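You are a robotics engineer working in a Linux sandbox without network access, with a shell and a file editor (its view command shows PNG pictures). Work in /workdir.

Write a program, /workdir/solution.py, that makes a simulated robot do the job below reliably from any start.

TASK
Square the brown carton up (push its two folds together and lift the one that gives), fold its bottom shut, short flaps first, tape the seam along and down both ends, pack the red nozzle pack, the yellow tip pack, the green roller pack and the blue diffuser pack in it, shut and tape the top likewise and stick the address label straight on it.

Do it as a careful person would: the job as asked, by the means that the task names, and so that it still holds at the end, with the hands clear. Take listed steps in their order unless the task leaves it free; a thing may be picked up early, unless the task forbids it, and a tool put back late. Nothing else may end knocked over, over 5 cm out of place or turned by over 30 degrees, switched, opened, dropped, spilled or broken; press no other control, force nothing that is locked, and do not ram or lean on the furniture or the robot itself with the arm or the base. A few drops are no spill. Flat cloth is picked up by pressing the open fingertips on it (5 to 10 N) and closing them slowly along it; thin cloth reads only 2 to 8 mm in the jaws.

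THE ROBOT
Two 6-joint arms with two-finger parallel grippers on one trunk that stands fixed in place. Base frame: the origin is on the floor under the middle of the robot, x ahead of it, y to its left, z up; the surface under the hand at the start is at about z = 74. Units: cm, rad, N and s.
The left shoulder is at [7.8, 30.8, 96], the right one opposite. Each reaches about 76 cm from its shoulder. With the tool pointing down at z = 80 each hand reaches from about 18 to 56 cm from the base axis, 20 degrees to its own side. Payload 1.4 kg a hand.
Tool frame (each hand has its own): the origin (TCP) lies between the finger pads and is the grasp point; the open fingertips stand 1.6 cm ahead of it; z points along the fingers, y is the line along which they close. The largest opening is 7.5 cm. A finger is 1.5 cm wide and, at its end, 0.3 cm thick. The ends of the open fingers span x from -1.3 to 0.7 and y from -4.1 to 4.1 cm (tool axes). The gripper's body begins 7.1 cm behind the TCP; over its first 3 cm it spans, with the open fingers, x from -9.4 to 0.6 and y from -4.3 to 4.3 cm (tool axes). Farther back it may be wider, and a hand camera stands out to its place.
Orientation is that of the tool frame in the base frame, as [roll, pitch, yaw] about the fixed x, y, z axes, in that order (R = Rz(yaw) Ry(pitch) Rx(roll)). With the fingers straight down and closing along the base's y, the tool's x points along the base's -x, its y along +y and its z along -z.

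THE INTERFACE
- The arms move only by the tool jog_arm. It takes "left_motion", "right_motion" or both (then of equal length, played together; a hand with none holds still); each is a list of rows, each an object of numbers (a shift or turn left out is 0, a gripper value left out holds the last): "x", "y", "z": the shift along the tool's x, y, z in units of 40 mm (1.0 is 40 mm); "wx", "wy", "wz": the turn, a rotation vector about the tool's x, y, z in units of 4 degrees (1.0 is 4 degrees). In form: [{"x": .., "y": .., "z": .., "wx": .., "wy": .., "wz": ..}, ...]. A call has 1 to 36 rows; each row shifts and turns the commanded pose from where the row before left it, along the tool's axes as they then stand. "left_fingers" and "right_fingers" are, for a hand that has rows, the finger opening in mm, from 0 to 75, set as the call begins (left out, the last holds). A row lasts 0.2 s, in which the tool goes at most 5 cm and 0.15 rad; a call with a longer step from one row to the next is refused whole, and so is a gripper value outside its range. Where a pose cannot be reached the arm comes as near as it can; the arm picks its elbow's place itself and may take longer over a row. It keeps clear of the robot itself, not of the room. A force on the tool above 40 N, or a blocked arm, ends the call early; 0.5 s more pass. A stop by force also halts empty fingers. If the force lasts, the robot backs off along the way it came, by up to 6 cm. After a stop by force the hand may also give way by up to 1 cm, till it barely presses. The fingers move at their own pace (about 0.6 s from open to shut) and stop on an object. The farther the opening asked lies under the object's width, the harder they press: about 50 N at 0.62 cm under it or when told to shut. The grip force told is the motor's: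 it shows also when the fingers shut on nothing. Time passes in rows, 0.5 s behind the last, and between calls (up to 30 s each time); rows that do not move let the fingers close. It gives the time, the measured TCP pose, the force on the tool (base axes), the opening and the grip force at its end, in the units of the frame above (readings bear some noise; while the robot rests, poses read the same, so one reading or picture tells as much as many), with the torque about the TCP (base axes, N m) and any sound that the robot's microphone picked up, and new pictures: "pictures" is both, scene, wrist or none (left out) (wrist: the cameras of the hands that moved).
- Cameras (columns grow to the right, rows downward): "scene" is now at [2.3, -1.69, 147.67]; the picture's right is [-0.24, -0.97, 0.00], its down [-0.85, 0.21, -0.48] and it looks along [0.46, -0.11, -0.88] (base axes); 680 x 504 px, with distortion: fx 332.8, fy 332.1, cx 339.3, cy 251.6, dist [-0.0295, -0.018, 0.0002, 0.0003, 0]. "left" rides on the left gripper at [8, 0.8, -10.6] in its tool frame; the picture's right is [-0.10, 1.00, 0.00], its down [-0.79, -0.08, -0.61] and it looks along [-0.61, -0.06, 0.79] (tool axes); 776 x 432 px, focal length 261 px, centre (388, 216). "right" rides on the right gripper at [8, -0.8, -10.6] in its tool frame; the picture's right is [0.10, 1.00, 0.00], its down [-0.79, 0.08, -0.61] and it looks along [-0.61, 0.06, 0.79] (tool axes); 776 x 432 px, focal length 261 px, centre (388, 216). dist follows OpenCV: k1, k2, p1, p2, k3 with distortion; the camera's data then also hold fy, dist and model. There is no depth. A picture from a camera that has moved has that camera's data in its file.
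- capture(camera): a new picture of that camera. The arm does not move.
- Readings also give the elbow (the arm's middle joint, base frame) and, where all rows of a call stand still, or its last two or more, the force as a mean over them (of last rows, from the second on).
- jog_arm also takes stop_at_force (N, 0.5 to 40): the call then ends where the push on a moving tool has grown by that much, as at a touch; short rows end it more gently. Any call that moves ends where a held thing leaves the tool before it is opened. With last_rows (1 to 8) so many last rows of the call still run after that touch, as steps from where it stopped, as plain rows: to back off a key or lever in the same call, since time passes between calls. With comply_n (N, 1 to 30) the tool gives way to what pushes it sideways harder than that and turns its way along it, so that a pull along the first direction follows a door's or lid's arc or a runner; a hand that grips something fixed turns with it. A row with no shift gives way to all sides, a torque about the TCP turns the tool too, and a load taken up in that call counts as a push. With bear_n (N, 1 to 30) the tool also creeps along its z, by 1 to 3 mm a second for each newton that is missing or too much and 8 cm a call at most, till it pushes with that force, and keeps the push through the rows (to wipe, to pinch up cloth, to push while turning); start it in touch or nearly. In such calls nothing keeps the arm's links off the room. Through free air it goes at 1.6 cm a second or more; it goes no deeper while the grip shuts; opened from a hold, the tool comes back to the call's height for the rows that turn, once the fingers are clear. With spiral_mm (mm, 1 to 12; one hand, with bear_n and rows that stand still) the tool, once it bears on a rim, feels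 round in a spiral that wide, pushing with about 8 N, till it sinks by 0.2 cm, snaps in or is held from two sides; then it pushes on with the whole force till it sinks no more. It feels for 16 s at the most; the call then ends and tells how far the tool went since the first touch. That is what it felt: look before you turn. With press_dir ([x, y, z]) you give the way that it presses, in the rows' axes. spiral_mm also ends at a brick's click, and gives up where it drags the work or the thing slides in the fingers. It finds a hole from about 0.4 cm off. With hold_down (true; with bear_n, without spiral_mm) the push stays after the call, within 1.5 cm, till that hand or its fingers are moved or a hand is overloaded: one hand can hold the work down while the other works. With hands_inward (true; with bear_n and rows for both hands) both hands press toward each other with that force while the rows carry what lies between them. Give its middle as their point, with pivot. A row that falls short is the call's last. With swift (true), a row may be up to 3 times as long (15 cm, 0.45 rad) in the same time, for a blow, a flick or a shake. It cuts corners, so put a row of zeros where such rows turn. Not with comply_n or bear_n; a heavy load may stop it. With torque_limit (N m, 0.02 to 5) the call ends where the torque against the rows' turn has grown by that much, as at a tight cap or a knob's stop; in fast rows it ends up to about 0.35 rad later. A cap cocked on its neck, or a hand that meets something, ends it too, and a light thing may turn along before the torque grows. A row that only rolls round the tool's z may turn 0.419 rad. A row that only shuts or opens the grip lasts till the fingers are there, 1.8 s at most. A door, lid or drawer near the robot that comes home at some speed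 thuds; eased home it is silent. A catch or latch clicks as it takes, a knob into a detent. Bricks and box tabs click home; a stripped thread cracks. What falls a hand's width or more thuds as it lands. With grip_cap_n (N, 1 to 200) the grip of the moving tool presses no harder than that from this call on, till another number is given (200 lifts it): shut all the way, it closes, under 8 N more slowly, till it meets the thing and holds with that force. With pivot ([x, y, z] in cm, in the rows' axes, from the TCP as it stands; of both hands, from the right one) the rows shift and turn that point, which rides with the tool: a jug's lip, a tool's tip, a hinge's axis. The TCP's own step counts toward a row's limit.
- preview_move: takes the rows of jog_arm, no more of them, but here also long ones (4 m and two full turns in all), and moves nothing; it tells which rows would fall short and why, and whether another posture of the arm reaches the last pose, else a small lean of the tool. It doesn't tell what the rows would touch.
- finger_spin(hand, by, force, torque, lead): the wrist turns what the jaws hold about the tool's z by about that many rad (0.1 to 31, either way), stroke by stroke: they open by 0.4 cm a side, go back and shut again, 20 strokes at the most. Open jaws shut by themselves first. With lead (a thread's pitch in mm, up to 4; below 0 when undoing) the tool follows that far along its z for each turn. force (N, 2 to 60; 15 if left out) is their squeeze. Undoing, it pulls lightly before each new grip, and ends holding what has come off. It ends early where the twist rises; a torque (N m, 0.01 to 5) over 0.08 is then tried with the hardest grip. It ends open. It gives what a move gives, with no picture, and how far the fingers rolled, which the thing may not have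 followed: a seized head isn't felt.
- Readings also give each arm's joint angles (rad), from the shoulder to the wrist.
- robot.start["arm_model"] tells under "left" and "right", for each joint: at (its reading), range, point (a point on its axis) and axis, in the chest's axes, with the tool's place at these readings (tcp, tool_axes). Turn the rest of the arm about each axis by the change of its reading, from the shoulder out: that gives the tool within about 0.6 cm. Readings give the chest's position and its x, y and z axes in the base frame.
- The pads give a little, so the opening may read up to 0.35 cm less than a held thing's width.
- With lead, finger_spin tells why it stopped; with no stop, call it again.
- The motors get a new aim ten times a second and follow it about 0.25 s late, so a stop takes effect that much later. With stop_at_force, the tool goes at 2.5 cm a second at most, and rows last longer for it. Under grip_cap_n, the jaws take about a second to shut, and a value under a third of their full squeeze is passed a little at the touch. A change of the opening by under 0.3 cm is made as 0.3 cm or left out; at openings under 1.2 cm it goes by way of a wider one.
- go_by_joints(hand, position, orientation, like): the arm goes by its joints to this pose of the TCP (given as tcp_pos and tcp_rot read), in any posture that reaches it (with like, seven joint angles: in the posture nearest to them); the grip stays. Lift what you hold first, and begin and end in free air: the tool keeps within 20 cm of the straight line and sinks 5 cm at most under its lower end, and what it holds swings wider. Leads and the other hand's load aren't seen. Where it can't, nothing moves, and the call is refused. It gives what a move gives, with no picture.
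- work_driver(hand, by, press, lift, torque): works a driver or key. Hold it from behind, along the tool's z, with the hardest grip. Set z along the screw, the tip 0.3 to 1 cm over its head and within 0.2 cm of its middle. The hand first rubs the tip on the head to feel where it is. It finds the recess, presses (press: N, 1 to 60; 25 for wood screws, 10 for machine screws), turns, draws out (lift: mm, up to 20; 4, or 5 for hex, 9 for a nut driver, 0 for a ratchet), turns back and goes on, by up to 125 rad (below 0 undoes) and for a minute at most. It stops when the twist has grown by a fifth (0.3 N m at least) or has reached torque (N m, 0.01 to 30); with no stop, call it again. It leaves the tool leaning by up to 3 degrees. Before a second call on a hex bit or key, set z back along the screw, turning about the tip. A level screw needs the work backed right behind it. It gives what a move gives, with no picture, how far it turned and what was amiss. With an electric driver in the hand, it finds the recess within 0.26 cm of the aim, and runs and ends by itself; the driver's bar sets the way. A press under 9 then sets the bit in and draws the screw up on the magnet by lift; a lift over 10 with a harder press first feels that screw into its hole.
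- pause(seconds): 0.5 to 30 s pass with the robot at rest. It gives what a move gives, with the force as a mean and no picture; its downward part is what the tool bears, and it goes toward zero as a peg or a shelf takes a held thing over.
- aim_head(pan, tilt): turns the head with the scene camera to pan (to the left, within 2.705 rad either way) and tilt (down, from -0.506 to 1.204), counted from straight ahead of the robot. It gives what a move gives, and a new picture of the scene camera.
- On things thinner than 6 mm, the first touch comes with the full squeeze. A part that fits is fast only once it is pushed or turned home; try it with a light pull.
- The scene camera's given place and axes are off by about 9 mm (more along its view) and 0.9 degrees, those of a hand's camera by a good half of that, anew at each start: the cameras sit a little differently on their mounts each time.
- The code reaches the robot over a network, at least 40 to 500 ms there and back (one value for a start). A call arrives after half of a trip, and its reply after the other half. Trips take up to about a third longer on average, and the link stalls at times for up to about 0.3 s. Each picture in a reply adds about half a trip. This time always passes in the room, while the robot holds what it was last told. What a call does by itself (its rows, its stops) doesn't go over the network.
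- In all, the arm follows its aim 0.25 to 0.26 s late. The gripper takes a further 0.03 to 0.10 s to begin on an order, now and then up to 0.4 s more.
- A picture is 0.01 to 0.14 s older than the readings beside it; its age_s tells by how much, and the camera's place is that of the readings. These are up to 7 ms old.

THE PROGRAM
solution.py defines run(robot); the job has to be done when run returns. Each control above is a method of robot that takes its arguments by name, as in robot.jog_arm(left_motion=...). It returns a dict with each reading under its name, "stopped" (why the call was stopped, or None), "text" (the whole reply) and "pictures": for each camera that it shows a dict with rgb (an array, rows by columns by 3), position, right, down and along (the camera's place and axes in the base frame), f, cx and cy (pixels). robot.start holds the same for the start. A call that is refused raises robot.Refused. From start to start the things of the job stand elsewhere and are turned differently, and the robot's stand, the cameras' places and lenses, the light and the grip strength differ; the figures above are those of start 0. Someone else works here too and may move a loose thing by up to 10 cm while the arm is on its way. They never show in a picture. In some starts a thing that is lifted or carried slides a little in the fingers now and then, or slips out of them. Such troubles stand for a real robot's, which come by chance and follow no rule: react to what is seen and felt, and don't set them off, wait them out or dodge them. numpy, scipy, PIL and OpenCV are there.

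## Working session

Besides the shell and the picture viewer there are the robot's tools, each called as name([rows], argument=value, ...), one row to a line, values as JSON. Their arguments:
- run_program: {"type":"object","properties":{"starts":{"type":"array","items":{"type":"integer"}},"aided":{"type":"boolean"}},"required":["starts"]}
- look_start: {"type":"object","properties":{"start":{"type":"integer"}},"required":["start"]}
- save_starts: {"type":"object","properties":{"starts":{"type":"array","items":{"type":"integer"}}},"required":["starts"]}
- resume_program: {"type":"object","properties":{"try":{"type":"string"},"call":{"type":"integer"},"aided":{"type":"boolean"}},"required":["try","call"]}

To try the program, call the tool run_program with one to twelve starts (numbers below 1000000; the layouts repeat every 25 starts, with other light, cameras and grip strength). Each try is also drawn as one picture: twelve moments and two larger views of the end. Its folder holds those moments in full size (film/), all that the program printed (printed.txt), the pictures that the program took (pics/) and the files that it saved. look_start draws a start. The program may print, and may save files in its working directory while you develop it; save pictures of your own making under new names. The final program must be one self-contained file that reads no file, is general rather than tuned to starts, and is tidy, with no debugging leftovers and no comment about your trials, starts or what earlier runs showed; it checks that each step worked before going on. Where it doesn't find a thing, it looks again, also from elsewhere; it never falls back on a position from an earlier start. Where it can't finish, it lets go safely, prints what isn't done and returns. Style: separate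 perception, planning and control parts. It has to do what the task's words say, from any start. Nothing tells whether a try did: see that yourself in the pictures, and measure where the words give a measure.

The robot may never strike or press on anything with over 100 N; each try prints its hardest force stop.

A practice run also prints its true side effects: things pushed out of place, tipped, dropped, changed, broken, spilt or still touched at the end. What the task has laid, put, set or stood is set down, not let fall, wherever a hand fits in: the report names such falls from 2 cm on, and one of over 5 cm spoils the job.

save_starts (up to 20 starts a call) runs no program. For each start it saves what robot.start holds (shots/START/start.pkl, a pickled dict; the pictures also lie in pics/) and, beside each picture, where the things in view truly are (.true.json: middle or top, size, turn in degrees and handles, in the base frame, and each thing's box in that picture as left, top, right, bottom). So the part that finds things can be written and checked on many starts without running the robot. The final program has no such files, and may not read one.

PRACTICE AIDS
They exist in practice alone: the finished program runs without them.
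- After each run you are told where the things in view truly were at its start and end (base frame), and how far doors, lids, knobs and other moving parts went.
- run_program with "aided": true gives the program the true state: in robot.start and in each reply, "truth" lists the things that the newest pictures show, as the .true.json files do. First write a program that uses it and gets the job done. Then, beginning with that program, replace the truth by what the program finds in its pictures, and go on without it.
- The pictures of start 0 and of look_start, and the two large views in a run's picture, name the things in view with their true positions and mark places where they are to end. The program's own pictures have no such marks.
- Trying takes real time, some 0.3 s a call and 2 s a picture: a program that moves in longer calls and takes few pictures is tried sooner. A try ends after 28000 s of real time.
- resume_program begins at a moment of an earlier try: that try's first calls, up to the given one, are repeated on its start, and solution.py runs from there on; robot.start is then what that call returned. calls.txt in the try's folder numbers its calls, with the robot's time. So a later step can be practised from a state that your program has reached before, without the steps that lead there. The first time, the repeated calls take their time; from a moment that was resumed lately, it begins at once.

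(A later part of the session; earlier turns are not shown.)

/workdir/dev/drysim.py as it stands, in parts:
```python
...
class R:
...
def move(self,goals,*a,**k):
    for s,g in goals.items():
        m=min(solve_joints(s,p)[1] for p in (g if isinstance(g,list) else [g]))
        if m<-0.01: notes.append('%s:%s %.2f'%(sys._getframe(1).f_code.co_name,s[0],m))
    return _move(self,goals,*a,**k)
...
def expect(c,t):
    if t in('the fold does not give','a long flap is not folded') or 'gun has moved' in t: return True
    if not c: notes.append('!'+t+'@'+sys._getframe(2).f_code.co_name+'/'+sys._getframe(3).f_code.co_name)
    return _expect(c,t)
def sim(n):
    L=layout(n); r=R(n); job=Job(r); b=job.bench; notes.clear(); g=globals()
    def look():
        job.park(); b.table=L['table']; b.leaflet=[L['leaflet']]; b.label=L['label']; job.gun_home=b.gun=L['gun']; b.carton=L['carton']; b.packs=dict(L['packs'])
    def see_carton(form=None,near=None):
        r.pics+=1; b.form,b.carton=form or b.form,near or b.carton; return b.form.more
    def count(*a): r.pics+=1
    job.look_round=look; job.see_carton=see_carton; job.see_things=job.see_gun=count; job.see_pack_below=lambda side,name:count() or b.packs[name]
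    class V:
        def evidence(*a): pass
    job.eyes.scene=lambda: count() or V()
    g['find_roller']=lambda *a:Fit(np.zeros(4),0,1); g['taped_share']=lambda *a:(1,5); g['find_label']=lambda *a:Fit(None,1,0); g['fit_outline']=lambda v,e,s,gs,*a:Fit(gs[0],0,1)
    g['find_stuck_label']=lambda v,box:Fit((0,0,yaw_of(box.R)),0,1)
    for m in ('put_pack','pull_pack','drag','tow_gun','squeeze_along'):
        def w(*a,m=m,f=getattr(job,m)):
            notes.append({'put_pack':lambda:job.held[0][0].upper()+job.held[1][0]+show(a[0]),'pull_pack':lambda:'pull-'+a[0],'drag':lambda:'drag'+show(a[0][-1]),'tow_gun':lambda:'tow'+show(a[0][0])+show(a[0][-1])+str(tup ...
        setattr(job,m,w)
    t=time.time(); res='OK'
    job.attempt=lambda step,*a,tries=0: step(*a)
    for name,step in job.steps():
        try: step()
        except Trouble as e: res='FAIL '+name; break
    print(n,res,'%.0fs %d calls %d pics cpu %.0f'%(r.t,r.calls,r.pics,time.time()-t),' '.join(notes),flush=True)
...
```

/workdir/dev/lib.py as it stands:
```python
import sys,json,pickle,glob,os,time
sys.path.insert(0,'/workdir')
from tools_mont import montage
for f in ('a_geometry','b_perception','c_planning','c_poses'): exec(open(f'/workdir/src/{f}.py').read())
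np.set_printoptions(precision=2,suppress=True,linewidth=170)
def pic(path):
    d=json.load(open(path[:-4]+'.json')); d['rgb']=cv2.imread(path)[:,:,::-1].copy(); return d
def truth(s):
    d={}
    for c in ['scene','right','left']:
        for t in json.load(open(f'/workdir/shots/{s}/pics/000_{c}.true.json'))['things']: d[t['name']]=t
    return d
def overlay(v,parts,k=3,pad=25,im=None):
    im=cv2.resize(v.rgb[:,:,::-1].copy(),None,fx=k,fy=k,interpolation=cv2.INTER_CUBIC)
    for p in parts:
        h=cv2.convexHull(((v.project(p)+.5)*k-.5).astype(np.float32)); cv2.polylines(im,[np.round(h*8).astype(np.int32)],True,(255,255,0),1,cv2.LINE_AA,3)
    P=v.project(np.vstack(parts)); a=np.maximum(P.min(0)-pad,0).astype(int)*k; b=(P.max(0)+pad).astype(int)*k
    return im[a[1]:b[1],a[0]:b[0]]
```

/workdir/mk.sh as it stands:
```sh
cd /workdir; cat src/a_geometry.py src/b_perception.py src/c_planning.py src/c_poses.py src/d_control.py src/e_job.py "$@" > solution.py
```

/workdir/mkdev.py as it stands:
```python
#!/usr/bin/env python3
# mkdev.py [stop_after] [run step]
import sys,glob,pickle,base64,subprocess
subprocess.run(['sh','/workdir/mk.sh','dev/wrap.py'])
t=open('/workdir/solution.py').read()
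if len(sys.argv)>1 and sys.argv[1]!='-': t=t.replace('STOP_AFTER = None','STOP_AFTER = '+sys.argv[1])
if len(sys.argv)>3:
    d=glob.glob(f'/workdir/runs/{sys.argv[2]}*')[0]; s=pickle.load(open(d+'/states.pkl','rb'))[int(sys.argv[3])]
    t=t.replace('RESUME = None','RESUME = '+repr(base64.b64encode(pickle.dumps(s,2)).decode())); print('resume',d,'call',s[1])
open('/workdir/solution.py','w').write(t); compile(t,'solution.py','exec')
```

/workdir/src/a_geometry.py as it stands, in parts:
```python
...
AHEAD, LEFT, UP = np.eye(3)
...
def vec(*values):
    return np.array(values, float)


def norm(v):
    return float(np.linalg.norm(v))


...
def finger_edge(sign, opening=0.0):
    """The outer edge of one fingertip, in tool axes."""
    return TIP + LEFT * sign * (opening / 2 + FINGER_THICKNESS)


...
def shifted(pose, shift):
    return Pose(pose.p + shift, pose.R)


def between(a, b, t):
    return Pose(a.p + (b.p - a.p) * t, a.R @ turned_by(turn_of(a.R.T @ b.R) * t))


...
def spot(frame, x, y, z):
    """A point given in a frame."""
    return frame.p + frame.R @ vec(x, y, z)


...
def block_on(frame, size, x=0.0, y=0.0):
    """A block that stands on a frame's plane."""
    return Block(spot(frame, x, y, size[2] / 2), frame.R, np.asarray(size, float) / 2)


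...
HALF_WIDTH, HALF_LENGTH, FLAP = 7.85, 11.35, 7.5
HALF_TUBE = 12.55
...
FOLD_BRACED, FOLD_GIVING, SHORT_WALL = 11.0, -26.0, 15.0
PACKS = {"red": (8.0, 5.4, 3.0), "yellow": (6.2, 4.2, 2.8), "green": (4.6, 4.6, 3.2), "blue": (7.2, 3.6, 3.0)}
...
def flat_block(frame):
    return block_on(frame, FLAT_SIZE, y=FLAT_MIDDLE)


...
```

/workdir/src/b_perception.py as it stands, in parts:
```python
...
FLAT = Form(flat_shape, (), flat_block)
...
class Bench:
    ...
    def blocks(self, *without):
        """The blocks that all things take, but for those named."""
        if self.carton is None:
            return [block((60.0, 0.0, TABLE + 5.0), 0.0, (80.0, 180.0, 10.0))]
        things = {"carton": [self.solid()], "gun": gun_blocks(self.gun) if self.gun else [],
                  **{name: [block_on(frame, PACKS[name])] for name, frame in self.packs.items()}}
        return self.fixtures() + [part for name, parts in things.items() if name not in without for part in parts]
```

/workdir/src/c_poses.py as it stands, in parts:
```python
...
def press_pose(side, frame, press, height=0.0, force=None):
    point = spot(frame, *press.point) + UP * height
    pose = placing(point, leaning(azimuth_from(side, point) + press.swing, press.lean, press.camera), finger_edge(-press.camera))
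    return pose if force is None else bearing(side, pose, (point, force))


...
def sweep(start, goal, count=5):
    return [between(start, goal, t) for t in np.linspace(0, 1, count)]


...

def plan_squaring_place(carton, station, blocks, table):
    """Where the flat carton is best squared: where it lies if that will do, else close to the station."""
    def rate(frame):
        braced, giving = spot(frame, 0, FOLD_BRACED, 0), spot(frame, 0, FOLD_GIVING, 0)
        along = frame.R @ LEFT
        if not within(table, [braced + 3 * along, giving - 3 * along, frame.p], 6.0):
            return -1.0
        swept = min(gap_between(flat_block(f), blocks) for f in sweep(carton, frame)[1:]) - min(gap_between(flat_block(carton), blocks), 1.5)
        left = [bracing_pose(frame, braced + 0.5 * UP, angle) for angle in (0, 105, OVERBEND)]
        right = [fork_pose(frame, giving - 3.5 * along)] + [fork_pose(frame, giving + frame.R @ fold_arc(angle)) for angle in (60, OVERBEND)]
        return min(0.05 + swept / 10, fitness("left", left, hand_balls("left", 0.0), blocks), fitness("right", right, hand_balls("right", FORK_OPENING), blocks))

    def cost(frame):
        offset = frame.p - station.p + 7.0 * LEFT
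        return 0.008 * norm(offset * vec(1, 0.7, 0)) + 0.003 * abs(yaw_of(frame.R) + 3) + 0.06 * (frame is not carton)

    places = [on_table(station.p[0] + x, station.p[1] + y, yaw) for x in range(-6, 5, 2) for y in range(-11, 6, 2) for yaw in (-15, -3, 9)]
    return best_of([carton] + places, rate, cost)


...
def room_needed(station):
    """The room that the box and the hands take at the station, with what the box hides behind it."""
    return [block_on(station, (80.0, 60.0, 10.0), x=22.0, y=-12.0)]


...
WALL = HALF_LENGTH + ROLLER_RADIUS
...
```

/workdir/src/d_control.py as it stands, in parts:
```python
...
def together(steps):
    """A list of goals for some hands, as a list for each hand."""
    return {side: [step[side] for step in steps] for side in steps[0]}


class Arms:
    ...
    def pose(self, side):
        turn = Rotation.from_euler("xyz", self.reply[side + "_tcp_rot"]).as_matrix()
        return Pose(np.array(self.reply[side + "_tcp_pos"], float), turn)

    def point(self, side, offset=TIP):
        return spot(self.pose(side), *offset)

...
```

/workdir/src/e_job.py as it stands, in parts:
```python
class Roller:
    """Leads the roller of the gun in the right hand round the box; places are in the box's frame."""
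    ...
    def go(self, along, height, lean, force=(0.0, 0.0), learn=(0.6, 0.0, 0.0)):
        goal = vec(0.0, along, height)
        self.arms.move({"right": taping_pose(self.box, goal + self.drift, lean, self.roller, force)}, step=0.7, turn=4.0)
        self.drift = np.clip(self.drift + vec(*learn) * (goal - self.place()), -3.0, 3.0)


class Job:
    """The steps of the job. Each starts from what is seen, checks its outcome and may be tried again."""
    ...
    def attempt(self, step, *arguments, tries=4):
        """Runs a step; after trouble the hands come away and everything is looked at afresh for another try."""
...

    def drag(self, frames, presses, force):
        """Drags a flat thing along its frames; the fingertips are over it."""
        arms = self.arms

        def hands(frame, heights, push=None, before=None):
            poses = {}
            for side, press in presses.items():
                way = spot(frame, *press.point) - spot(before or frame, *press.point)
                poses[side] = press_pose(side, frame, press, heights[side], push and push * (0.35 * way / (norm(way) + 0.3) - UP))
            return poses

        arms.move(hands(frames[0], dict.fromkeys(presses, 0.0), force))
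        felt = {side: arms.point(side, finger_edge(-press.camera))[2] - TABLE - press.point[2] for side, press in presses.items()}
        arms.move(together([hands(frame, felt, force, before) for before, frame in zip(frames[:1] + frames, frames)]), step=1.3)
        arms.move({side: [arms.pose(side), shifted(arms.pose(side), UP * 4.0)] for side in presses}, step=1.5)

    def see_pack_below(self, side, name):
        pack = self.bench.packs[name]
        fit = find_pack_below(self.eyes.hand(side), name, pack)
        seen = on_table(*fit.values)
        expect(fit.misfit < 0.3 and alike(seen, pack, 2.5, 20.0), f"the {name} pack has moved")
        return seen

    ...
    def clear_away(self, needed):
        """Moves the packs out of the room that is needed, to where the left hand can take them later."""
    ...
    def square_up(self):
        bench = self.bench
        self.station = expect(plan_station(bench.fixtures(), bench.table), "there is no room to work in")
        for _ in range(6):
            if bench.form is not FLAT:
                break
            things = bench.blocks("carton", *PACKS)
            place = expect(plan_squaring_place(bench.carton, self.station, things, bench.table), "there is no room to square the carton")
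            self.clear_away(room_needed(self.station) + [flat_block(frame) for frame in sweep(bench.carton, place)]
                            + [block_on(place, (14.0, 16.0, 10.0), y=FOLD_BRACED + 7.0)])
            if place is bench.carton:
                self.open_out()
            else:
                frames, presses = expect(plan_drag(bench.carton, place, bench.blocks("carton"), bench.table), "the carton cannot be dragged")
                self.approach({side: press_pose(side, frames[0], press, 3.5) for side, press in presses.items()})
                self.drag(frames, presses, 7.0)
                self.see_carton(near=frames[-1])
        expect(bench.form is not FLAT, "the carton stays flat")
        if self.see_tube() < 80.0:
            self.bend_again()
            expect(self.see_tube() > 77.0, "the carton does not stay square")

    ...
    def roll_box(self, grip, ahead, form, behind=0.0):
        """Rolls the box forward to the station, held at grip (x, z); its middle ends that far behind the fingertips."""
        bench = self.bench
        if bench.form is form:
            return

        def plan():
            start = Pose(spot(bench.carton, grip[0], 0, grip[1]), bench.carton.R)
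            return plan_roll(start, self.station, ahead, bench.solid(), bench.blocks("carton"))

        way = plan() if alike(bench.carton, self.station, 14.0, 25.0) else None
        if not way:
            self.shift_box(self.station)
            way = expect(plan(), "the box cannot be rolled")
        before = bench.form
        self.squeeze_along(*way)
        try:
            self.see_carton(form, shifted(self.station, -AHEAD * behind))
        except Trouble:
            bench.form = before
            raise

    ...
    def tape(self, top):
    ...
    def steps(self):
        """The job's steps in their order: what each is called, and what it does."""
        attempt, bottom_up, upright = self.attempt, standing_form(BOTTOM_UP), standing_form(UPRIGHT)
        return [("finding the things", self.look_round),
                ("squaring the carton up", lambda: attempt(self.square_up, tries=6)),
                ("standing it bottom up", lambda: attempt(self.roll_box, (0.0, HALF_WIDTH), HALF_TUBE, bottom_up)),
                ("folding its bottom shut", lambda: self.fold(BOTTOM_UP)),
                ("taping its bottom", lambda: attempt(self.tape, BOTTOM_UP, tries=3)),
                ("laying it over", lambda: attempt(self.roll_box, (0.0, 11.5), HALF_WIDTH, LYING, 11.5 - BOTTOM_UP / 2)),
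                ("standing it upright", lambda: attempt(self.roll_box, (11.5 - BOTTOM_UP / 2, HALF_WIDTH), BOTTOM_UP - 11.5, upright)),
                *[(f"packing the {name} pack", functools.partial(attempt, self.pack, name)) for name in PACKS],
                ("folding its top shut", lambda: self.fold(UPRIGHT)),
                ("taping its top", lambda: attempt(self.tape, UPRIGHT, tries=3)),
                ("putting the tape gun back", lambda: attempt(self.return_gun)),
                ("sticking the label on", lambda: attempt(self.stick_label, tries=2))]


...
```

```bash
cd /workdir; python3 - <<'E'
import re
def sub(f,a,b):
    t=open(f).read(); assert t.count(a)==1,(f,a,t.count(a)); open(f,'w').write(t.replace(a,b))
open('/workdir/ed.py','w').write('''def sub(f,a,b):
    f="/workdir/src/"+{"a":"a_geometry","b":"b_perception","c":"c_planning","p":"c_poses","d":"d_control","e":"e_job"}[f]+".py"
    t=open(f).read(); assert t.count(a)==1,(f,a,t.count(a)); open(f,"w").write(t.replace(a,b))
def cut(f,a,b,new):
    """replace from the start of a up to the start of b"""
    f="/workdir/src/"+{"a":"a_geometry","b":"b_perception","c":"c_planning","p":"c_poses","d":"d_control","e":"e_job"}[f]+".py"
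    t=open(f).read(); assert t.count(a)==1,(f,a,t.count(a)); i=t.index(a); j=t.index(b,i+1) if b else len(t); open(f,"w").write(t[:i]+new+t[j:])
''')
from ed import sub,cut
cut('e','    def drag(self','    def see_pack_below','''    def drag(self, frames, presses, force):
        """Drags a flat thing along its frames and a little beyond, for what the fingertips lag; they are over it."""
        arms = self.arms
        frames = frames + [between(frames[0], frames[-1], 1 + 1.0 / max(norm(frames[-1].p - frames[0].p), 4.0))]

        def hands(frame, before, offsets):
            poses = {}
            for side, press in presses.items():
                way = spot(frame, *press.point) - spot(before, *press.point)
                poses[side] = press_pose(side, shifted(frame, offsets[side]), press, 0.0, force * (0.35 * way / (norm(way) + 0.1) - UP))
            return poses

        arms.move(hands(frames[0], frames[0], dict.fromkeys(presses, np.zeros(3))))
        felt = {side: arms.point(side, finger_edge(-press.camera)) - spot(frames[0], *press.point) for side, press in presses.items()}
        arms.move(together([hands(frame, before, felt) for before, frame in zip(frames, frames[1:])]), step=1.3)
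        arms.move({side: [arms.pose(side), shifted(arms.pose(side), UP * 4.0)] for side in presses}, step=1.5)

''')
sub('p','''def plan_squaring_place(carton, station, blocks, table):
    """Where the flat carton is best squared: where it lies if that will do, else close to the station."""''','''def plan_squaring_place(carton, station, blocks, table, bother):
    """Where the flat carton is best squared: where it lies, unless a place by the station is worth the bother."""''')
sub('p','0.06 * (frame is not carton)','bother * (frame is not carton)')
sub('e','''        for _ in range(6):
            if bench.form is not FLAT:
                break
            things = bench.blocks("carton", *PACKS)
            place = expect(plan_squaring_place(bench.carton, self.station, things, bench.table), "there is no room to square the carton")
            self.clear_away(room_needed(self.station) + [flat_block(frame) for frame in sweep(bench.carton, place)]
                            + [block_on(place, (14.0, 16.0, 10.0), y=FOLD_BRACED + 7.0)])''','''        for bother in (0.06, 0.1, 0.14, 0.2, 0.3, 0.4):
            if bench.form is not FLAT:
                break
            place = plan_squaring_place(bench.carton, self.station, bench.blocks("carton", *PACKS), bench.table, bother)
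            expect(place, "there is no room to square the carton")
            self.clear_away(room_needed(self.station) + [flat_block(frame) for frame in sweep(bench.carton, place)]
                            + [block_on(place, (14.0, 21.0, 10.0), x=-2.0, y=FOLD_BRACED + 9.5)])''')
sub('e','attempt(self.roll_box, (0.0, HALF_WIDTH), HALF_TUBE, bottom_up)','attempt(self.roll_box, (-2.5, HALF_WIDTH + 0.5), HALF_TUBE + 2.5, bottom_up)')
sub('e','''            self.see_carton(form, shifted(self.station, -AHEAD * behind))
''','''            flaps = self.see_carton(form, shifted(self.station, -AHEAD * behind))
            expect(np.abs(flaps).max(initial=0.0) < 22.0, "the box has not rolled as it should")
''')
E
cd dev; python3 - <<'E'
t=open('drysim.py').read()
t=t.replace("def sim(n):","Roller.correct=lambda s,o:None\n_go=Roller.go\ndef go(s,a,h,l,f=(0,0),learn=None):\n    _go(s,a,h,l,f,(0,0,0)); s.at=vec(0,a+(1 if a==-WALL and h>s.top+1.2 else 0),h-(1.5 if a>13 else 0))\nRoller.go=go; Roller.place=lambda s:s.at\n_tape=Job.tape\ndef tape(s,top): Roller.top=top; return _tape(s,top)\nJob.tape=tape\ndef sim(n):")
open('drysim.py','w').write(t)
E
timeout 500 python3 drysim.py 5 0
```

```text
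Traceback (most recent call last):
  File "/workdir/dev/drysim.py", line 70, in <module>
    for n in (range(25) if len(sys.argv)<2 else map(int,sys.argv[1:])): sim(n)
                                                                        ~~~^^^
  File "/workdir/dev/drysim.py", line 67, in sim
    try: step()
         ~~~~^^
  File "<string>", line 585, in <lambda>
  File "/workdir/dev/drysim.py", line 65, in <lambda>
    job.attempt=lambda step,*a,tries=0: step(*a)
                                        ~~~~^^^^
  File "/workdir/dev/drysim.py", line 45, in tape
    def tape(s,top): Roller.top=top; return _tape(s,top)
                                            ~~~~~^^^^^^^
  File "<string>", line 440, in tape
  File "/workdir/dev/drysim.py", line 42, in go
    _go(s,a,h,l,f,(0,0,0)); s.at=vec(0,a+(1 if a==-WALL and h>s.top+1.2 else 0),h-(1.5 if a>13 else 0))
    ~~~^^^^^^^^^^^^^^^^^^^
  File "<string>", line 25, in go
  File "/workdir/dev/drysim.py", line 43, in <lambda>
    Roller.go=go; Roller.place=lambda s:s.at
                                        ^^^^
AttributeError: 'Roller' object has no attribute 'at'
```

```bash
cd /workdir/dev; sed -i 's/Roller.go=go; Roller.place/Roller.at=vec(0,0,0); Roller.go=go; Roller.place/' drysim.py; timeout 500 python3 drysim.py 5 0
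```

```text
5 OK 831s 273 calls 49 pics cpu 4 Ly(41,38,-45) Lg(51,42,135) roll shift(46,-8,58) tow(47,-63,7)(48,-64,21)(20,0,0) shift(43,-4,-3) roll roll shift(46,-8,58) tow(48,-64,21)(47,-63,7)(20,0,0)
0 FAIL sticking the label on 789s 255 calls 48 pics cpu 5 Ly(41,30,0) Lr(54,28,90) drag(43,-11,-3) roll shift(48,-8,53) tow(66,-68,14)(52,-55,34)(48,-12,-20) shift(43,-4,-3) roll roll shift(48,-8,58) tow(52,-55,34)(64,-64,22)(48,-12,0) !the box cannot be shifted@stick_label/<lambda>
```

```bash
cd /workdir/dev; (timeout 560 python3 drysim.py > /tmp/dry.txt 2>&1; cat /tmp/dry.txt | cut -c1-420); cd ..; ./mkdev.py 4
```

```text
0 FAIL sticking the label on 789s 255 calls 48 pics cpu 5 Ly(41,30,0) Lr(54,28,90) drag(43,-11,-3) roll shift(48,-8,53) tow(66,-68,14)(52,-55,34)(48,-12,-20) shift(43,-4,-3) roll roll shift(48,-8,58) tow(52,-55,34)(64,-64,22)(48,-12,0) !the box cannot be shifted@stick_label/<lambda>
1 OK 846s 275 calls 51 pics cpu 5 Lr(46,38,135) Lg(51,28,-90) drag(44,-10,-3) roll shift(48,-6,53) tow(64,-57,9)(53,-56,30)(30,0,0) shift(44,-3,-3) roll roll shift(48,-6,58) tow(53,-56,30)(64,-57,9)(30,0,0)
2 FAIL sticking the label on 787s 243 calls 46 pics cpu 3 Lr(41,38,0) Ly(54,38,-90) drag(41,-7,-3) roll shift(44,-8,58) shift(43,-4,-3) roll roll shift(44,-8,58) shift(44,-17,58) !the box cannot be shifted@stick_label/<lambda>
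3 FAIL sticking the label on 822s 268 calls 51 pics cpu 5 Ly(41,30,-180) Lg(51,28,0) Lr(61,25,45) drag(43,-11,-3) roll shift(44,-8,58) tow(60,-66,21)(50,-58,31)(40,-12,-10) shift(43,-4,-3) roll roll shift(44,-8,58) tow(50,-58,31)(59,-64,27)(40,-12,0) shift(44,-17,58) !the box cannot be shifted@stick_label/<lambda>
4 OK 782s 245 calls 44 pics cpu 5 Rr(34,28,45) roll shift(42,-9,58) shift(42,-6,-3) roll roll shift(42,-9,58)
5 OK 831s 273 calls 49 pics cpu 4 Ly(41,38,-45) Lg(51,42,135) roll shift(46,-8,58) tow(47,-63,7)(48,-64,21)(20,0,0) shift(43,-4,-3) roll roll shift(46,-8,58) tow(48,-64,21)(47,-63,7)(20,0,0)
6 FAIL taping its bottom 322s 102 calls 22 pics cpu 4 Lr(44,32,0) Lg(56,30,-90) Lb(58,20,45) drag(45,-9,-3) roll shift(50,-4,48) tow(63,-63,-1)(48,-64,20)(30,0,0) !there is no free way for a hand@tape_seam/tape
7 OK 807s 259 calls 47 pics cpu 6 Lb(41,32,0) Lr(61,30,0) drag(40,-8,-3) roll shift(47,-9,53) shift(42,-3,-3) roll roll shift(47,-9,58)
8 FAIL sticking the label on 781s 254 calls 48 pics cpu 5 Lb(41,35,-180) Lr(54,32,90) drag(44,-10,-3) roll shift(48,-6,53) tow(55,-59,2)(50,-60,23)(20,0,0) shift(44,-3,-3) roll roll shift(48,-6,58) tow(50,-60,23)(55,-59,2)(20,0,0) !the box cannot be shifted@stick_label/<lambda>
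9 OK 895s 291 calls 54 pics cpu 10 Lr(64,28,0) Ly(51,30,0) pull-green drag(62,-6,174) Rg(41,12,-180) drag(43,-12,-3) roll shift(48,-8,53) tow(62,-64,20)(54,-56,30)(40,-12,-10) shift(43,-5,-3) roll roll shift(48,-8,58) tow(54,-56,30)(60,-62,30)(40,-12,0)
10 OK 874s 282 calls 53 pics cpu 6 Lg(41,38,-45) pull-blue drag(33,8,-172) Lb(51,38,90) drag(41,-11,-3) roll shift(44,-8,58) tow(59,-60,27)(53,-57,27)(40,-6,0) shift(43,-4,-3) roll roll shift(44,-8,58) tow(53,-57,27)(59,-60,27)(40,-6,0)
11 OK 874s 282 calls 51 pics cpu 7 Lg(48,30,-180) Lb(48,20,0) Lr(61,28,135) Ly(58,18,-180) drag(36,-2,-3) roll shift(41,-9,58) shift(42,-3,-3) roll roll shift(41,-9,58) shift(41,-17,58)
12 FAIL sticking the label on 779s 253 calls 48 pics cpu 5 Lr(61,32,-45) Lb(64,20,-180) drag(44,-10,-3) roll shift(48,-6,53) tow(65,-58,-9)(51,-60,26)(20,0,0) shift(44,-3,-3) roll roll shift(48,-6,58) tow(51,-60,26)(65,-58,-9)(20,0,0) !the box cannot be shifted@stick_label/<lambda>
13 OK 824s 266 calls 50 pics cpu 4 Lr(41,38,135) drag(43,-9,-3) roll shift(44,-8,58) tow(57,-46,26)(58,-47,40)(20,0,0) shift(43,-4,-3) roll roll shift(44,-8,58) tow(58,-47,40)(57,-46,26)(20,0,0)
14 FAIL sticking the label on 830s 270 calls 53 pics cpu 7 Lb(41,30,0) Ly(54,30,-180) Rg(54,18,135) drag(43,-11,-3) roll shift(46,-8,58) tow(58,-56,22)(52,-57,29)(20,0,0) shift(43,-4,-3) roll roll shift(46,-8,58) tow(52,-57,29)(58,-56,22)(20,0,0) shift(46,-15,58) shift(46,-16,58) !the box cannot be shifted@stick_label/<lambda>
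15 FAIL sticking the label on 783s 245 calls 48 pics cpu 6 Lg(41,30,-90) Lr(51,30,0) drag(38,-11,-3) roll shift(41,-8,58) shift(42,-4,-3) roll roll shift(41,-8,58) shift(42,-2,58) shift(43,2,58) !the box cannot be shifted@stick_label/<lambda>
16 FAIL taping its bottom 347s 108 calls 24 pics cpu 7 Lr(44,38,90) Lb(54,32,90) pull-green drag(60,6,-80) Lg(64,38,-90) drag(47,-7,-3) roll shift(52,-3,48) tow(57,-56,6)(51,-57,27)(20,0,0) !there is no free way for a hand@tape_seam/tape
17 OK 932s 297 calls 59 pics cpu 6 pull-yellow drag(54,4,83) Ly(51,32,-180) pull-blue drag(68,-3,124) pull-blue drag(60,1,124) pull-blue drag(52,5,124) Lb(61,28,-135) drag(43,-11,-3) roll shift(48,-8,53) tow(61,-61,15)(53,-58,29)(40,0,0) shift(43,-4,-3) roll roll shift(48,-8,58) tow(53,-58,29)(61,-61,15)(40,0,0)
18 OK 818s 266 calls 50 pics cpu 5 Lr(41,38,135) drag(44,-6,-3) roll shift(48,-6,53) tow(54,-49,3)(55,-51,38)(20,0,0) shift(44,-3,-3) roll roll shift(48,-6,58) tow(55,-51,38)(54,-49,3)(20,0,0)
19 OK 878s 283 calls 53 pics cpu 5 Lr(41,38,-45) pull-blue drag(61,-6,-14) Lb(54,38,-45) drag(43,-1,-3) roll shift(47,-8,53) tow(52,-45,2)(53,-47,37)(20,0,0) shift(43,-4,-3) roll roll shift(47,-8,58) tow(53,-47,37)(52,-45,2)(20,0,0)
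20 FAIL taping its bottom 335s 100 calls 23 pics cpu 4 Lr(41,32,0) Lg(54,32,90) pull-yellow drag(55,13,88) drag(44,-10,-3) roll shift(50,-6,48) tow(52,-54,-5)(53,-56,30)(20,0,0) !there is no free way for a hand@tape_seam/tape
21 OK 938s 300 calls 61 pics cpu 5 Lr(34,28,-90) pull-yellow drag(54,-7,-168) pull-yellow drag(45,-7,-168) pull-yellow drag(36,-4,-168) Ly(48,28,135) drag(43,-11,-3) roll shift(44,-8,58) tow(49,-64,10)(46,-64,17)(20,0,0) shift(43,-4,-3) roll roll shift(44,-8,58) tow(46,-64,17)(49,-64,10)(20,0,0) shift(44,-15,58) shift(44,-18,58)
22 OK 832s 267 calls 50 pics cpu 4 Lr(46,40,-45) drag(43,-9,-3) roll shift(41,-8,58) tow(41,-66,-34)(42,-61,15)(10,-6,-28) shift(43,-4,-3) roll roll shift(41,-8,58) tow(42,-61,15)(42,-60,-18)(10,-12,0)
23 FAIL squaring the carton up 45s 20 calls 2 pics cpu 2 Lr(41,28,-90) Lg(51,30,0) !a pack can be neither taken nor pulled@square_up/<lambda>
24 FAIL sticking the label on 784s 251 calls 48 pics cpu 7 Lr(36,32,0) Lg(46,35,-90) drag(43,-5,-3) roll shift(44,-8,58) tow(47,-55,16)(48,-56,23)(20,0,0) shift(43,-4,-3) roll roll shift(44,-8,58) shift(44,-17,58) !the box cannot be shifted@stick_label/<lambda>
```

run_program(starts=[5,1,2,3], aided=true)

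```text
start 5: the program ran to its end; ended at 297 s after 123 calls; force stops 0; side effects: none; picture: runs/075_start5/film.png
truly, at the start (base frame, cm): brown carton middle [43.0, -13.4, 74.2], turned -96.0 degrees; red nozzle pack middle [39.0, 21.1, 75.5], turned -96.0 degrees; brown carton inside top [38.5, -13.0, 81.8], turned -96.0 degrees; yellow tip pack middle [34.0, 10.4, 75.4], turned -117.0 degrees; green roller pack middle [51.1, 8.7, 75.6], turned 92.0 degrees; blue diffuser pack middle [47.7, 25.8, 75.5], turned -115.0 degrees; address label middle [67.2, 13.6, 81.5], turned -99.0 degrees; brown carton left bottom flap middle [34.9, -9.1, 74.8], turned to 0.0 degrees (shut 90.0, open 0.0); brown carton front bottom flap middle [34.1, -12.5, 74.2], turned to 0.0 degrees (shut 90.0, open 0.0); brown carton left wall middle [43.3, -9.9, 74.8], turned to 2.0 degrees (shut 90.0, open 0.0); brown carton back bottom flap middle [32.7, -27.5, 75.1], turned to 0.0 degrees (shut 90.0, open 0.0); brown carton back wall middle [41.5, -28.3, 75.1], turned to 178.0 degrees (shut 90.0, open 0.0); brown carton left top flap middle [51.8, -10.7, 74.8], turned to 0.0 degrees (shut 90.0, open 0.0); brown carton front top flap middle [51.8, -14.3, 74.2], turned to 0.0 degrees (shut 90.0, open 0.0); brown carton back top flap middle [50.4, -29.2, 75.1], turned to 0.0 degrees (shut 90.0, open 0.0); red tape gun middle [56.8, -42.5, 76.9], turned 15.0 degrees
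truly, at the end (base frame, cm): brown carton middle [41.7, -0.2, 74.2], turned -34.0 degrees; red nozzle pack middle [39.9, 24.1, 75.5], turned -97.0 degrees; yellow tip pack middle [40.2, 37.7, 75.4], turned 140.0 degrees; green roller pack middle [50.5, 42.4, 75.6], turned 141.0 degrees; blue diffuser pack middle [47.7, 25.8, 75.5], turned -115.0 degrees; address label middle [67.2, 13.6, 81.5], turned -99.0 degrees
truly, parts that move: brown carton left bottom flap turns from 90 (shut) to 0 (open) degrees: 0 at the start, 0 to 0 on the way, 0 at the end; brown carton front bottom flap turns from 90 (shut) to 0 (open) degrees: 0 at the start, 0 to 2.8 on the way, 1.2 at the end; brown carton left wall turns from 90 (shut) to 0 (open) degrees: 2 at the start, 2 to 135 on the way, 67 at the end; brown carton back bottom flap turns from 90 (shut) to 0 (open) degrees: 0 at the start, 0 to 4 on the way, 1.6 at the end; brown carton back wall turns from 90 (shut) to 0 (open) degrees: 178 at the start, 45 to 178 on the way, 113 at the end; brown carton left top flap turns from 90 (shut) to 0 (open) degrees: 0 at the start, 0 to 0 on the way, 0 at the end; brown carton front top flap turns from 90 (shut) to 0 (open) degrees: 0 at the start, 0 to 1 on the way, 1 at the end; brown carton back top flap turns from 90 (shut) to 0 (open) degrees: 0 at the start, 0 to 0.1 on the way, 0.1 at the end
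FAILED taping its bottom: the carton is not seen as it should be | 297 s, 123 calls, 47 pics | ['the carton has moved @ approach < fold_long_flap', 'the carton has moved @ approach < squeeze_along', 'the carton is not seen as it should be @ see_carton < approach', 'the carton is not seen as it should be @ see_carton < attempt']

start 1: the program ran to its end; ended at 353 s after 141 calls; force stops 0; side effects: pk nozzles on the floor; pk carton left is still touched; pk carton front bottom is still touched; picture: runs/075_start1/film.png
truly, at the start (base frame, cm): brown carton middle [51.5, -12.5, 74.2], turned -90.0 degrees; red nozzle pack middle [38.6, 6.5, 75.5], turned 79.0 degrees; brown carton inside top [47.0, -12.5, 81.8], turned -90.0 degrees; yellow tip pack middle [55.0, 19.5, 75.4], turned 113.0 degrees; green roller pack middle [53.9, 2.6, 75.6], turned 44.0 degrees; blue diffuser pack middle [39.2, 27.7, 75.5], turned 110.0 degrees; address label middle [69.0, 13.0, 81.5], turned -90.0 degrees; brown carton left bottom flap middle [43.0, -9.0, 74.8], turned to 0.0 degrees (shut 90.0, open 0.0); brown carton front bottom flap middle [42.6, -12.5, 74.2], turned to 0.0 degrees (shut 90.0, open 0.0); brown carton back bottom flap middle [42.6, -27.5, 75.1], turned to 0.0 degrees (shut 90.0, open 0.0); brown carton left wall middle [51.5, -9.0, 74.8], turned to 2.0 degrees (shut 90.0, open 0.0); brown carton back wall middle [51.5, -27.5, 75.1], turned to 178.0 degrees (shut 90.0, open 0.0); brown carton left top flap middle [60.0, -9.0, 74.8], turned to 0.0 degrees (shut 90.0, open 0.0); brown carton front top flap middle [60.4, -12.5, 74.2], turned to 0.0 degrees (shut 90.0, open 0.0); brown carton back top flap middle [60.4, -27.5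, 75.1], turned to 0.0 degrees (shut 90.0, open 0.0); label feeder middle [71.6, 13.0, 77.7], turned -90.0 degrees
truly, at the end (base frame, cm): brown carton middle [30.1, 48.8, 90.0], turned 48.0 degrees; red nozzle pack middle [15.8, 45.7, 1.5], turned 35.0 degrees; brown carton inside top [23.4, 54.0, 87.3], turned 48.0 degrees; yellow tip pack middle [55.0, 19.5, 75.4], turned 113.0 degrees; green roller pack middle [37.2, 37.7, 75.6], turned 14.0 degrees; blue diffuser pack middle [39.2, 27.7, 75.5], turned 110.0 degrees; address label middle [69.0, 13.0, 81.5], turned -90.0 degrees; brown carton front bottom flap middle [27.8, 53.3, 96.9], turned to -35.4 degrees (shut 90.0, open 0.0); brown carton left bottom flap middle [18.7, 48.9, 89.2], turned to 90.1 degrees (shut 90.0, open 0.0); brown carton left wall middle [18.3, 43.3, 87.1], turned to 88.1 degrees (shut 90.0, open 0.0); brown carton back bottom flap middle [18.8, 58.2, 85.6], turned to 37.8 degrees (shut 90.0, open 0.0); brown carton right bottom flap middle [28.1, 59.7, 85.6], turned to 87.9 degrees (shut 90.0, open 0.0); brown carton front top flap middle [34.1, 43.3, 84.4], turned to -1.2 degrees (shut 90.0, open 0.0); brown carton back wall middle [21.0, 53.9, 78.7], turned to 91.9 degrees (shut 90.0, open 0.0); brown carton right wall middle [32.8, 59.4, 81.6], turned to 88.1 degrees (shut 90.0, open 0.0); brown carton left top flap middle [22.1, 38.0, 81.6], turned to 0.1 degrees (shut 90.0, open 0.0)
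truly, parts that move: brown carton left bottom flap turns from 90 (shut) to 0 (open) degrees: 0 at the start, 0 to 153.6 on the way, 90.1 at the end; brown carton front bottom flap turns from 90 (shut) to 0 (open) degrees: 0 at the start, -35.4 to 90.3 on the way, -35.4 at the end; brown carton back bottom flap turns from 90 (shut) to 0 (open) degrees: 0 at the start, -1.5 to 46.5 on the way, 37.8 at the end; brown carton left wall turns from 90 (shut) to 0 (open) degrees: 2 at the start, 2 to 133.3 on the way, 88.1 at the end; brown carton back wall turns from 90 (shut) to 0 (open) degrees: 178 at the start, 46.7 to 178 on the way, 91.9 at the end; brown carton left top flap turns from 90 (shut) to 0 (open) degrees: 0 at the start, 0 to 0.1 on the way, 0.1 at the end; brown carton front top flap turns from 90 (shut) to 0 (open) degrees: 0 at the start, -1.2 to 8 on the way, -1.2 at the end; brown carton back top flap turns from 90 (shut) to 0 (open) degrees: 0 at the start, -0.2 to 1.9 on the way, -0.2 at the end
FAILED taping its bottom: a move was stopped: stopped in row 2 (left hand): the held thing left the tool; the commanded pose is now the measured one | 353 s, 141 calls, 36 pics | ['the red pack has moved @ see_pack_below < take_pack', 'a move was stopped: stopped in row 10 (right hand): the arm was blocked; the commanded pose is now the measured one @ send < <genexpr>', 'a move was stopped: stopped in row 2 (left hand): the held thing left the tool; the commanded pose is now the measured one @ send < <genexpr>']

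start 2: the program ran to its end; ended at 388 s after 159 calls; force stops 1, the hardest at 40 N; side effects: pk carton front bottom is still touched; picture: runs/075_start2/film.png
truly, at the start (base frame, cm): brown carton middle [45.6, -16.2, 74.2], turned -69.0 degrees; red nozzle pack middle [37.4, 7.6, 75.5], turned -107.0 degrees; brown carton inside top [41.5, -17.8, 81.8], turned -69.0 degrees; yellow tip pack middle [46.6, 3.6, 75.4], turned 39.0 degrees; green roller pack middle [45.5, 16.4, 75.6], turned -167.0 degrees; blue diffuser pack middle [56.9, 10.3, 75.5], turned -8.0 degrees; address label middle [67.9, 3.1, 81.5], turned -77.0 degrees; brown carton left bottom flap middle [36.4, -16.0, 74.8], turned to 0.0 degrees (shut 90.0, open 0.0); brown carton front bottom flap middle [37.4, -19.4, 74.2], turned to 0.0 degrees (shut 90.0, open 0.0); brown carton left wall middle [44.3, -12.9, 74.8], turned to 2.0 degrees (shut 90.0, open 0.0); brown carton back bottom flap middle [42.8, -33.4, 75.1], turned to 0.0 degrees (shut 90.0, open 0.0); brown carton back wall middle [51.1, -30.1, 75.1], turned to 178.0 degrees (shut 90.0, open 0.0); brown carton left top flap middle [52.3, -9.8, 74.8], turned to 0.0 degrees (shut 90.0, open 0.0); brown carton front top flap middle [53.9, -13.0, 74.2], turned to 0.0 degrees (shut 90.0, open 0.0); brown carton back top flap middle [59.4, -26.9, 75.1], turned to 0.0 degrees (shut 90.0, open 0.0)
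truly, at the end (base frame, cm): brown carton middle [24.0, 52.6, 88.3], turned 54.0 degrees; red nozzle pack middle [41.2, 37.1, 75.5], turned 4.0 degrees; yellow tip pack middle [40.6, 27.6, 75.4], turned 1.0 degrees; green roller pack middle [45.7, 19.4, 75.6], turned 178.0 degrees; blue diffuser pack middle [57.4, 11.3, 75.5], turned -22.0 degrees; address label middle [67.9, 3.1, 81.5], turned -77.0 degrees; brown carton front bottom flap middle [25.9, 54.0, 96.8], turned to 17.4 degrees (shut 90.0, open 0.0); brown carton left bottom flap middle [15.7, 52.2, 95.9], turned to 91.9 degrees (shut 90.0, open 0.0); brown carton back bottom flap middle [17.1, 61.8, 98.2], turned to 40.3 degrees (shut 90.0, open 0.0); brown carton left wall middle [12.0, 48.9, 92.6], turned to 87.4 degrees (shut 90.0, open 0.0); brown carton right bottom flap middle [24.0, 63.8, 92.4], turned to 89.3 degrees (shut 90.0, open 0.0); brown carton front top flap middle [21.3, 51.9, 79.9], turned to -1.1 degrees (shut 90.0, open 0.0); brown carton right wall middle [24.8, 66.4, 86.9], turned to 87.4 degrees (shut 90.0, open 0.0); brown carton left top flap middle [9.4, 48.4, 84.5], turned to 1.4 degrees (shut 90.0, open 0.0); brown carton right top flap middle [22.1, 65.6, 78.9], turned to 2.2 degrees (shut 90.0, open 0.0)
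truly, parts that move: brown carton left bottom flap turns from 90 (shut) to 0 (open) degrees: 0 at the start, 0 to 155.8 on the way, 91.9 at the end; brown carton front bottom flap turns from 90 (shut) to 0 (open) degrees: 0 at the start, 0 to 90.3 on the way, 17.4 at the end; brown carton left wall turns from 90 (shut) to 0 (open) degrees: 2 at the start, 2 to 132.6 on the way, 87.4 at the end; brown carton back bottom flap turns from 90 (shut) to 0 (open) degrees: 0 at the start, 0 to 48.4 on the way, 40.3 at the end; brown carton back wall turns from 90 (shut) to 0 (open) degrees: 178 at the start, 47.4 to 178 on the way, 92.6 at the end; brown carton left top flap turns from 90 (shut) to 0 (open) degrees: 0 at the start, 0 to 3.6 on the way, 1.4 at the end; brown carton front top flap turns from 90 (shut) to 0 (open) degrees: 0 at the start, -2.2 to 1.1 on the way, -1.1 at the end; brown carton back top flap turns from 90 (shut) to 0 (open) degrees: 0 at the start, -0.1 to 3.3 on the way, 1 at the end
FAILED taping its bottom: the carton is not seen as it should be | 388 s, 159 calls, 49 pics | ['the box has not rolled as it should @ roll_box < attempt', 'the box has not rolled as it should @ roll_box < attempt', 'a move was stopped: stopped in row 5 (left hand): the force on the tool passed its limit at 40 N (the readings are from after the stop); the commanded pose is now the measured one @ send < <genexpr>', 'the carton is not seen as it should be @ see_carton < attempt']

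start 3: the program ran to its end; ended at 501 s after 182 calls; force stops 0; side effects: none; picture: runs/075_start3/film.png
truly, at the start (base frame, cm): brown carton middle [38.7, -19.5, 74.2], turned -80.0 degrees; red nozzle pack middle [55.0, -3.6, 75.5], turned 16.0 degrees; brown carton inside top [34.3, -20.3, 81.8], turned -80.0 degrees; yellow tip pack middle [34.5, -1.4, 75.4], turned 147.0 degrees; green roller pack middle [42.4, -2.2, 75.6], turned 8.0 degrees; blue diffuser pack middle [45.7, 17.2, 75.5], turned 76.0 degrees; address label middle [66.6, 5.0, 81.5], turned -67.0 degrees; brown carton left wall middle [38.0, -16.0, 74.8], turned to 2.0 degrees (shut 90.0, open 0.0); brown carton left bottom flap middle [29.7, -17.6, 74.8], turned to 0.0 degrees (shut 90.0, open 0.0); brown carton front bottom flap middle [29.9, -21.1, 74.2], turned to 0.0 degrees (shut 90.0, open 0.0); brown carton left top flap middle [46.4, -14.5, 74.8], turned to 0.0 degrees (shut 90.0, open 0.0); brown carton front top flap middle [47.4, -17.9, 74.2], turned to 0.0 degrees (shut 90.0, open 0.0); brown carton back wall middle [41.4, -34.2, 75.1], turned to 178.0 degrees (shut 90.0, open 0.0); brown carton back bottom flap middle [32.6, -35.8, 75.1], turned to 0.0 degrees (shut 90.0, open 0.0); brown carton back top flap middle [50.1, -32.6, 75.1], turned to 0.0 degrees (shut 90.0, open 0.0)
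truly, at the end (base frame, cm): brown carton middle [40.0, -14.6, 86.6], turned -33.0 degrees; red nozzle pack middle [63.9, 27.3, 75.5], turned -44.0 degrees; brown carton inside top [44.3, -8.2, 91.1], turned -33.0 degrees; yellow tip pack middle [41.1, 30.0, 75.4], turned -179.0 degrees; green roller pack middle [51.0, 27.9, 75.6], turned 0.0 degrees; blue diffuser pack middle [45.6, 20.0, 75.5], turned 81.0 degrees; address label middle [66.7, 5.0, 81.5], turned -67.0 degrees; red tape gun middle [48.7, -56.8, 76.9], turned 40.0 degrees; brown carton front bottom flap middle [42.2, -11.4, 91.7], turned to 90.2 degrees (shut 90.0, open 0.0); brown carton front top flap middle [40.0, -14.6, 77.8], turned to 0.0 degrees (shut 90.0, open 0.0)
truly, parts that move: brown carton left wall turns from 90 (shut) to 0 (open) degrees: 2 at the start, 2 to 134.8 on the way, 92.3 at the end; brown carton left bottom flap turns from 90 (shut) to 0 (open) degrees: 0 at the start, 0 to 148.9 on the way, 90 at the end; brown carton front bottom flap turns from 90 (shut) to 0 (open) degrees: 0 at the start, -1.5 to 90.4 on the way, 90.2 at the end; brown carton left top flap turns from 90 (shut) to 0 (open) degrees: 0 at the start, 0 to 0 on the way, -0 at the end; brown carton front top flap turns from 90 (shut) to 0 (open) degrees: 0 at the start, -1.6 to 2.8 on the way, 0 at the end; brown carton back wall turns from 90 (shut) to 0 (open) degrees: 178 at the start, 45.2 to 178 on the way, 87.7 at the end; brown carton back bottom flap turns from 90 (shut) to 0 (open) degrees: 0 at the start, -1.5 to 90.3 on the way, 90.3 at the end; brown carton back top flap turns from 90 (shut) to 0 (open) degrees: 0 at the start, -1.1 to 3.8 on the way, 1.1 at the end
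HALTED before laying it over | 500 s, 182 calls, 38 pics | ['a long flap is not folded @ fold_long_flap < attempt']
```

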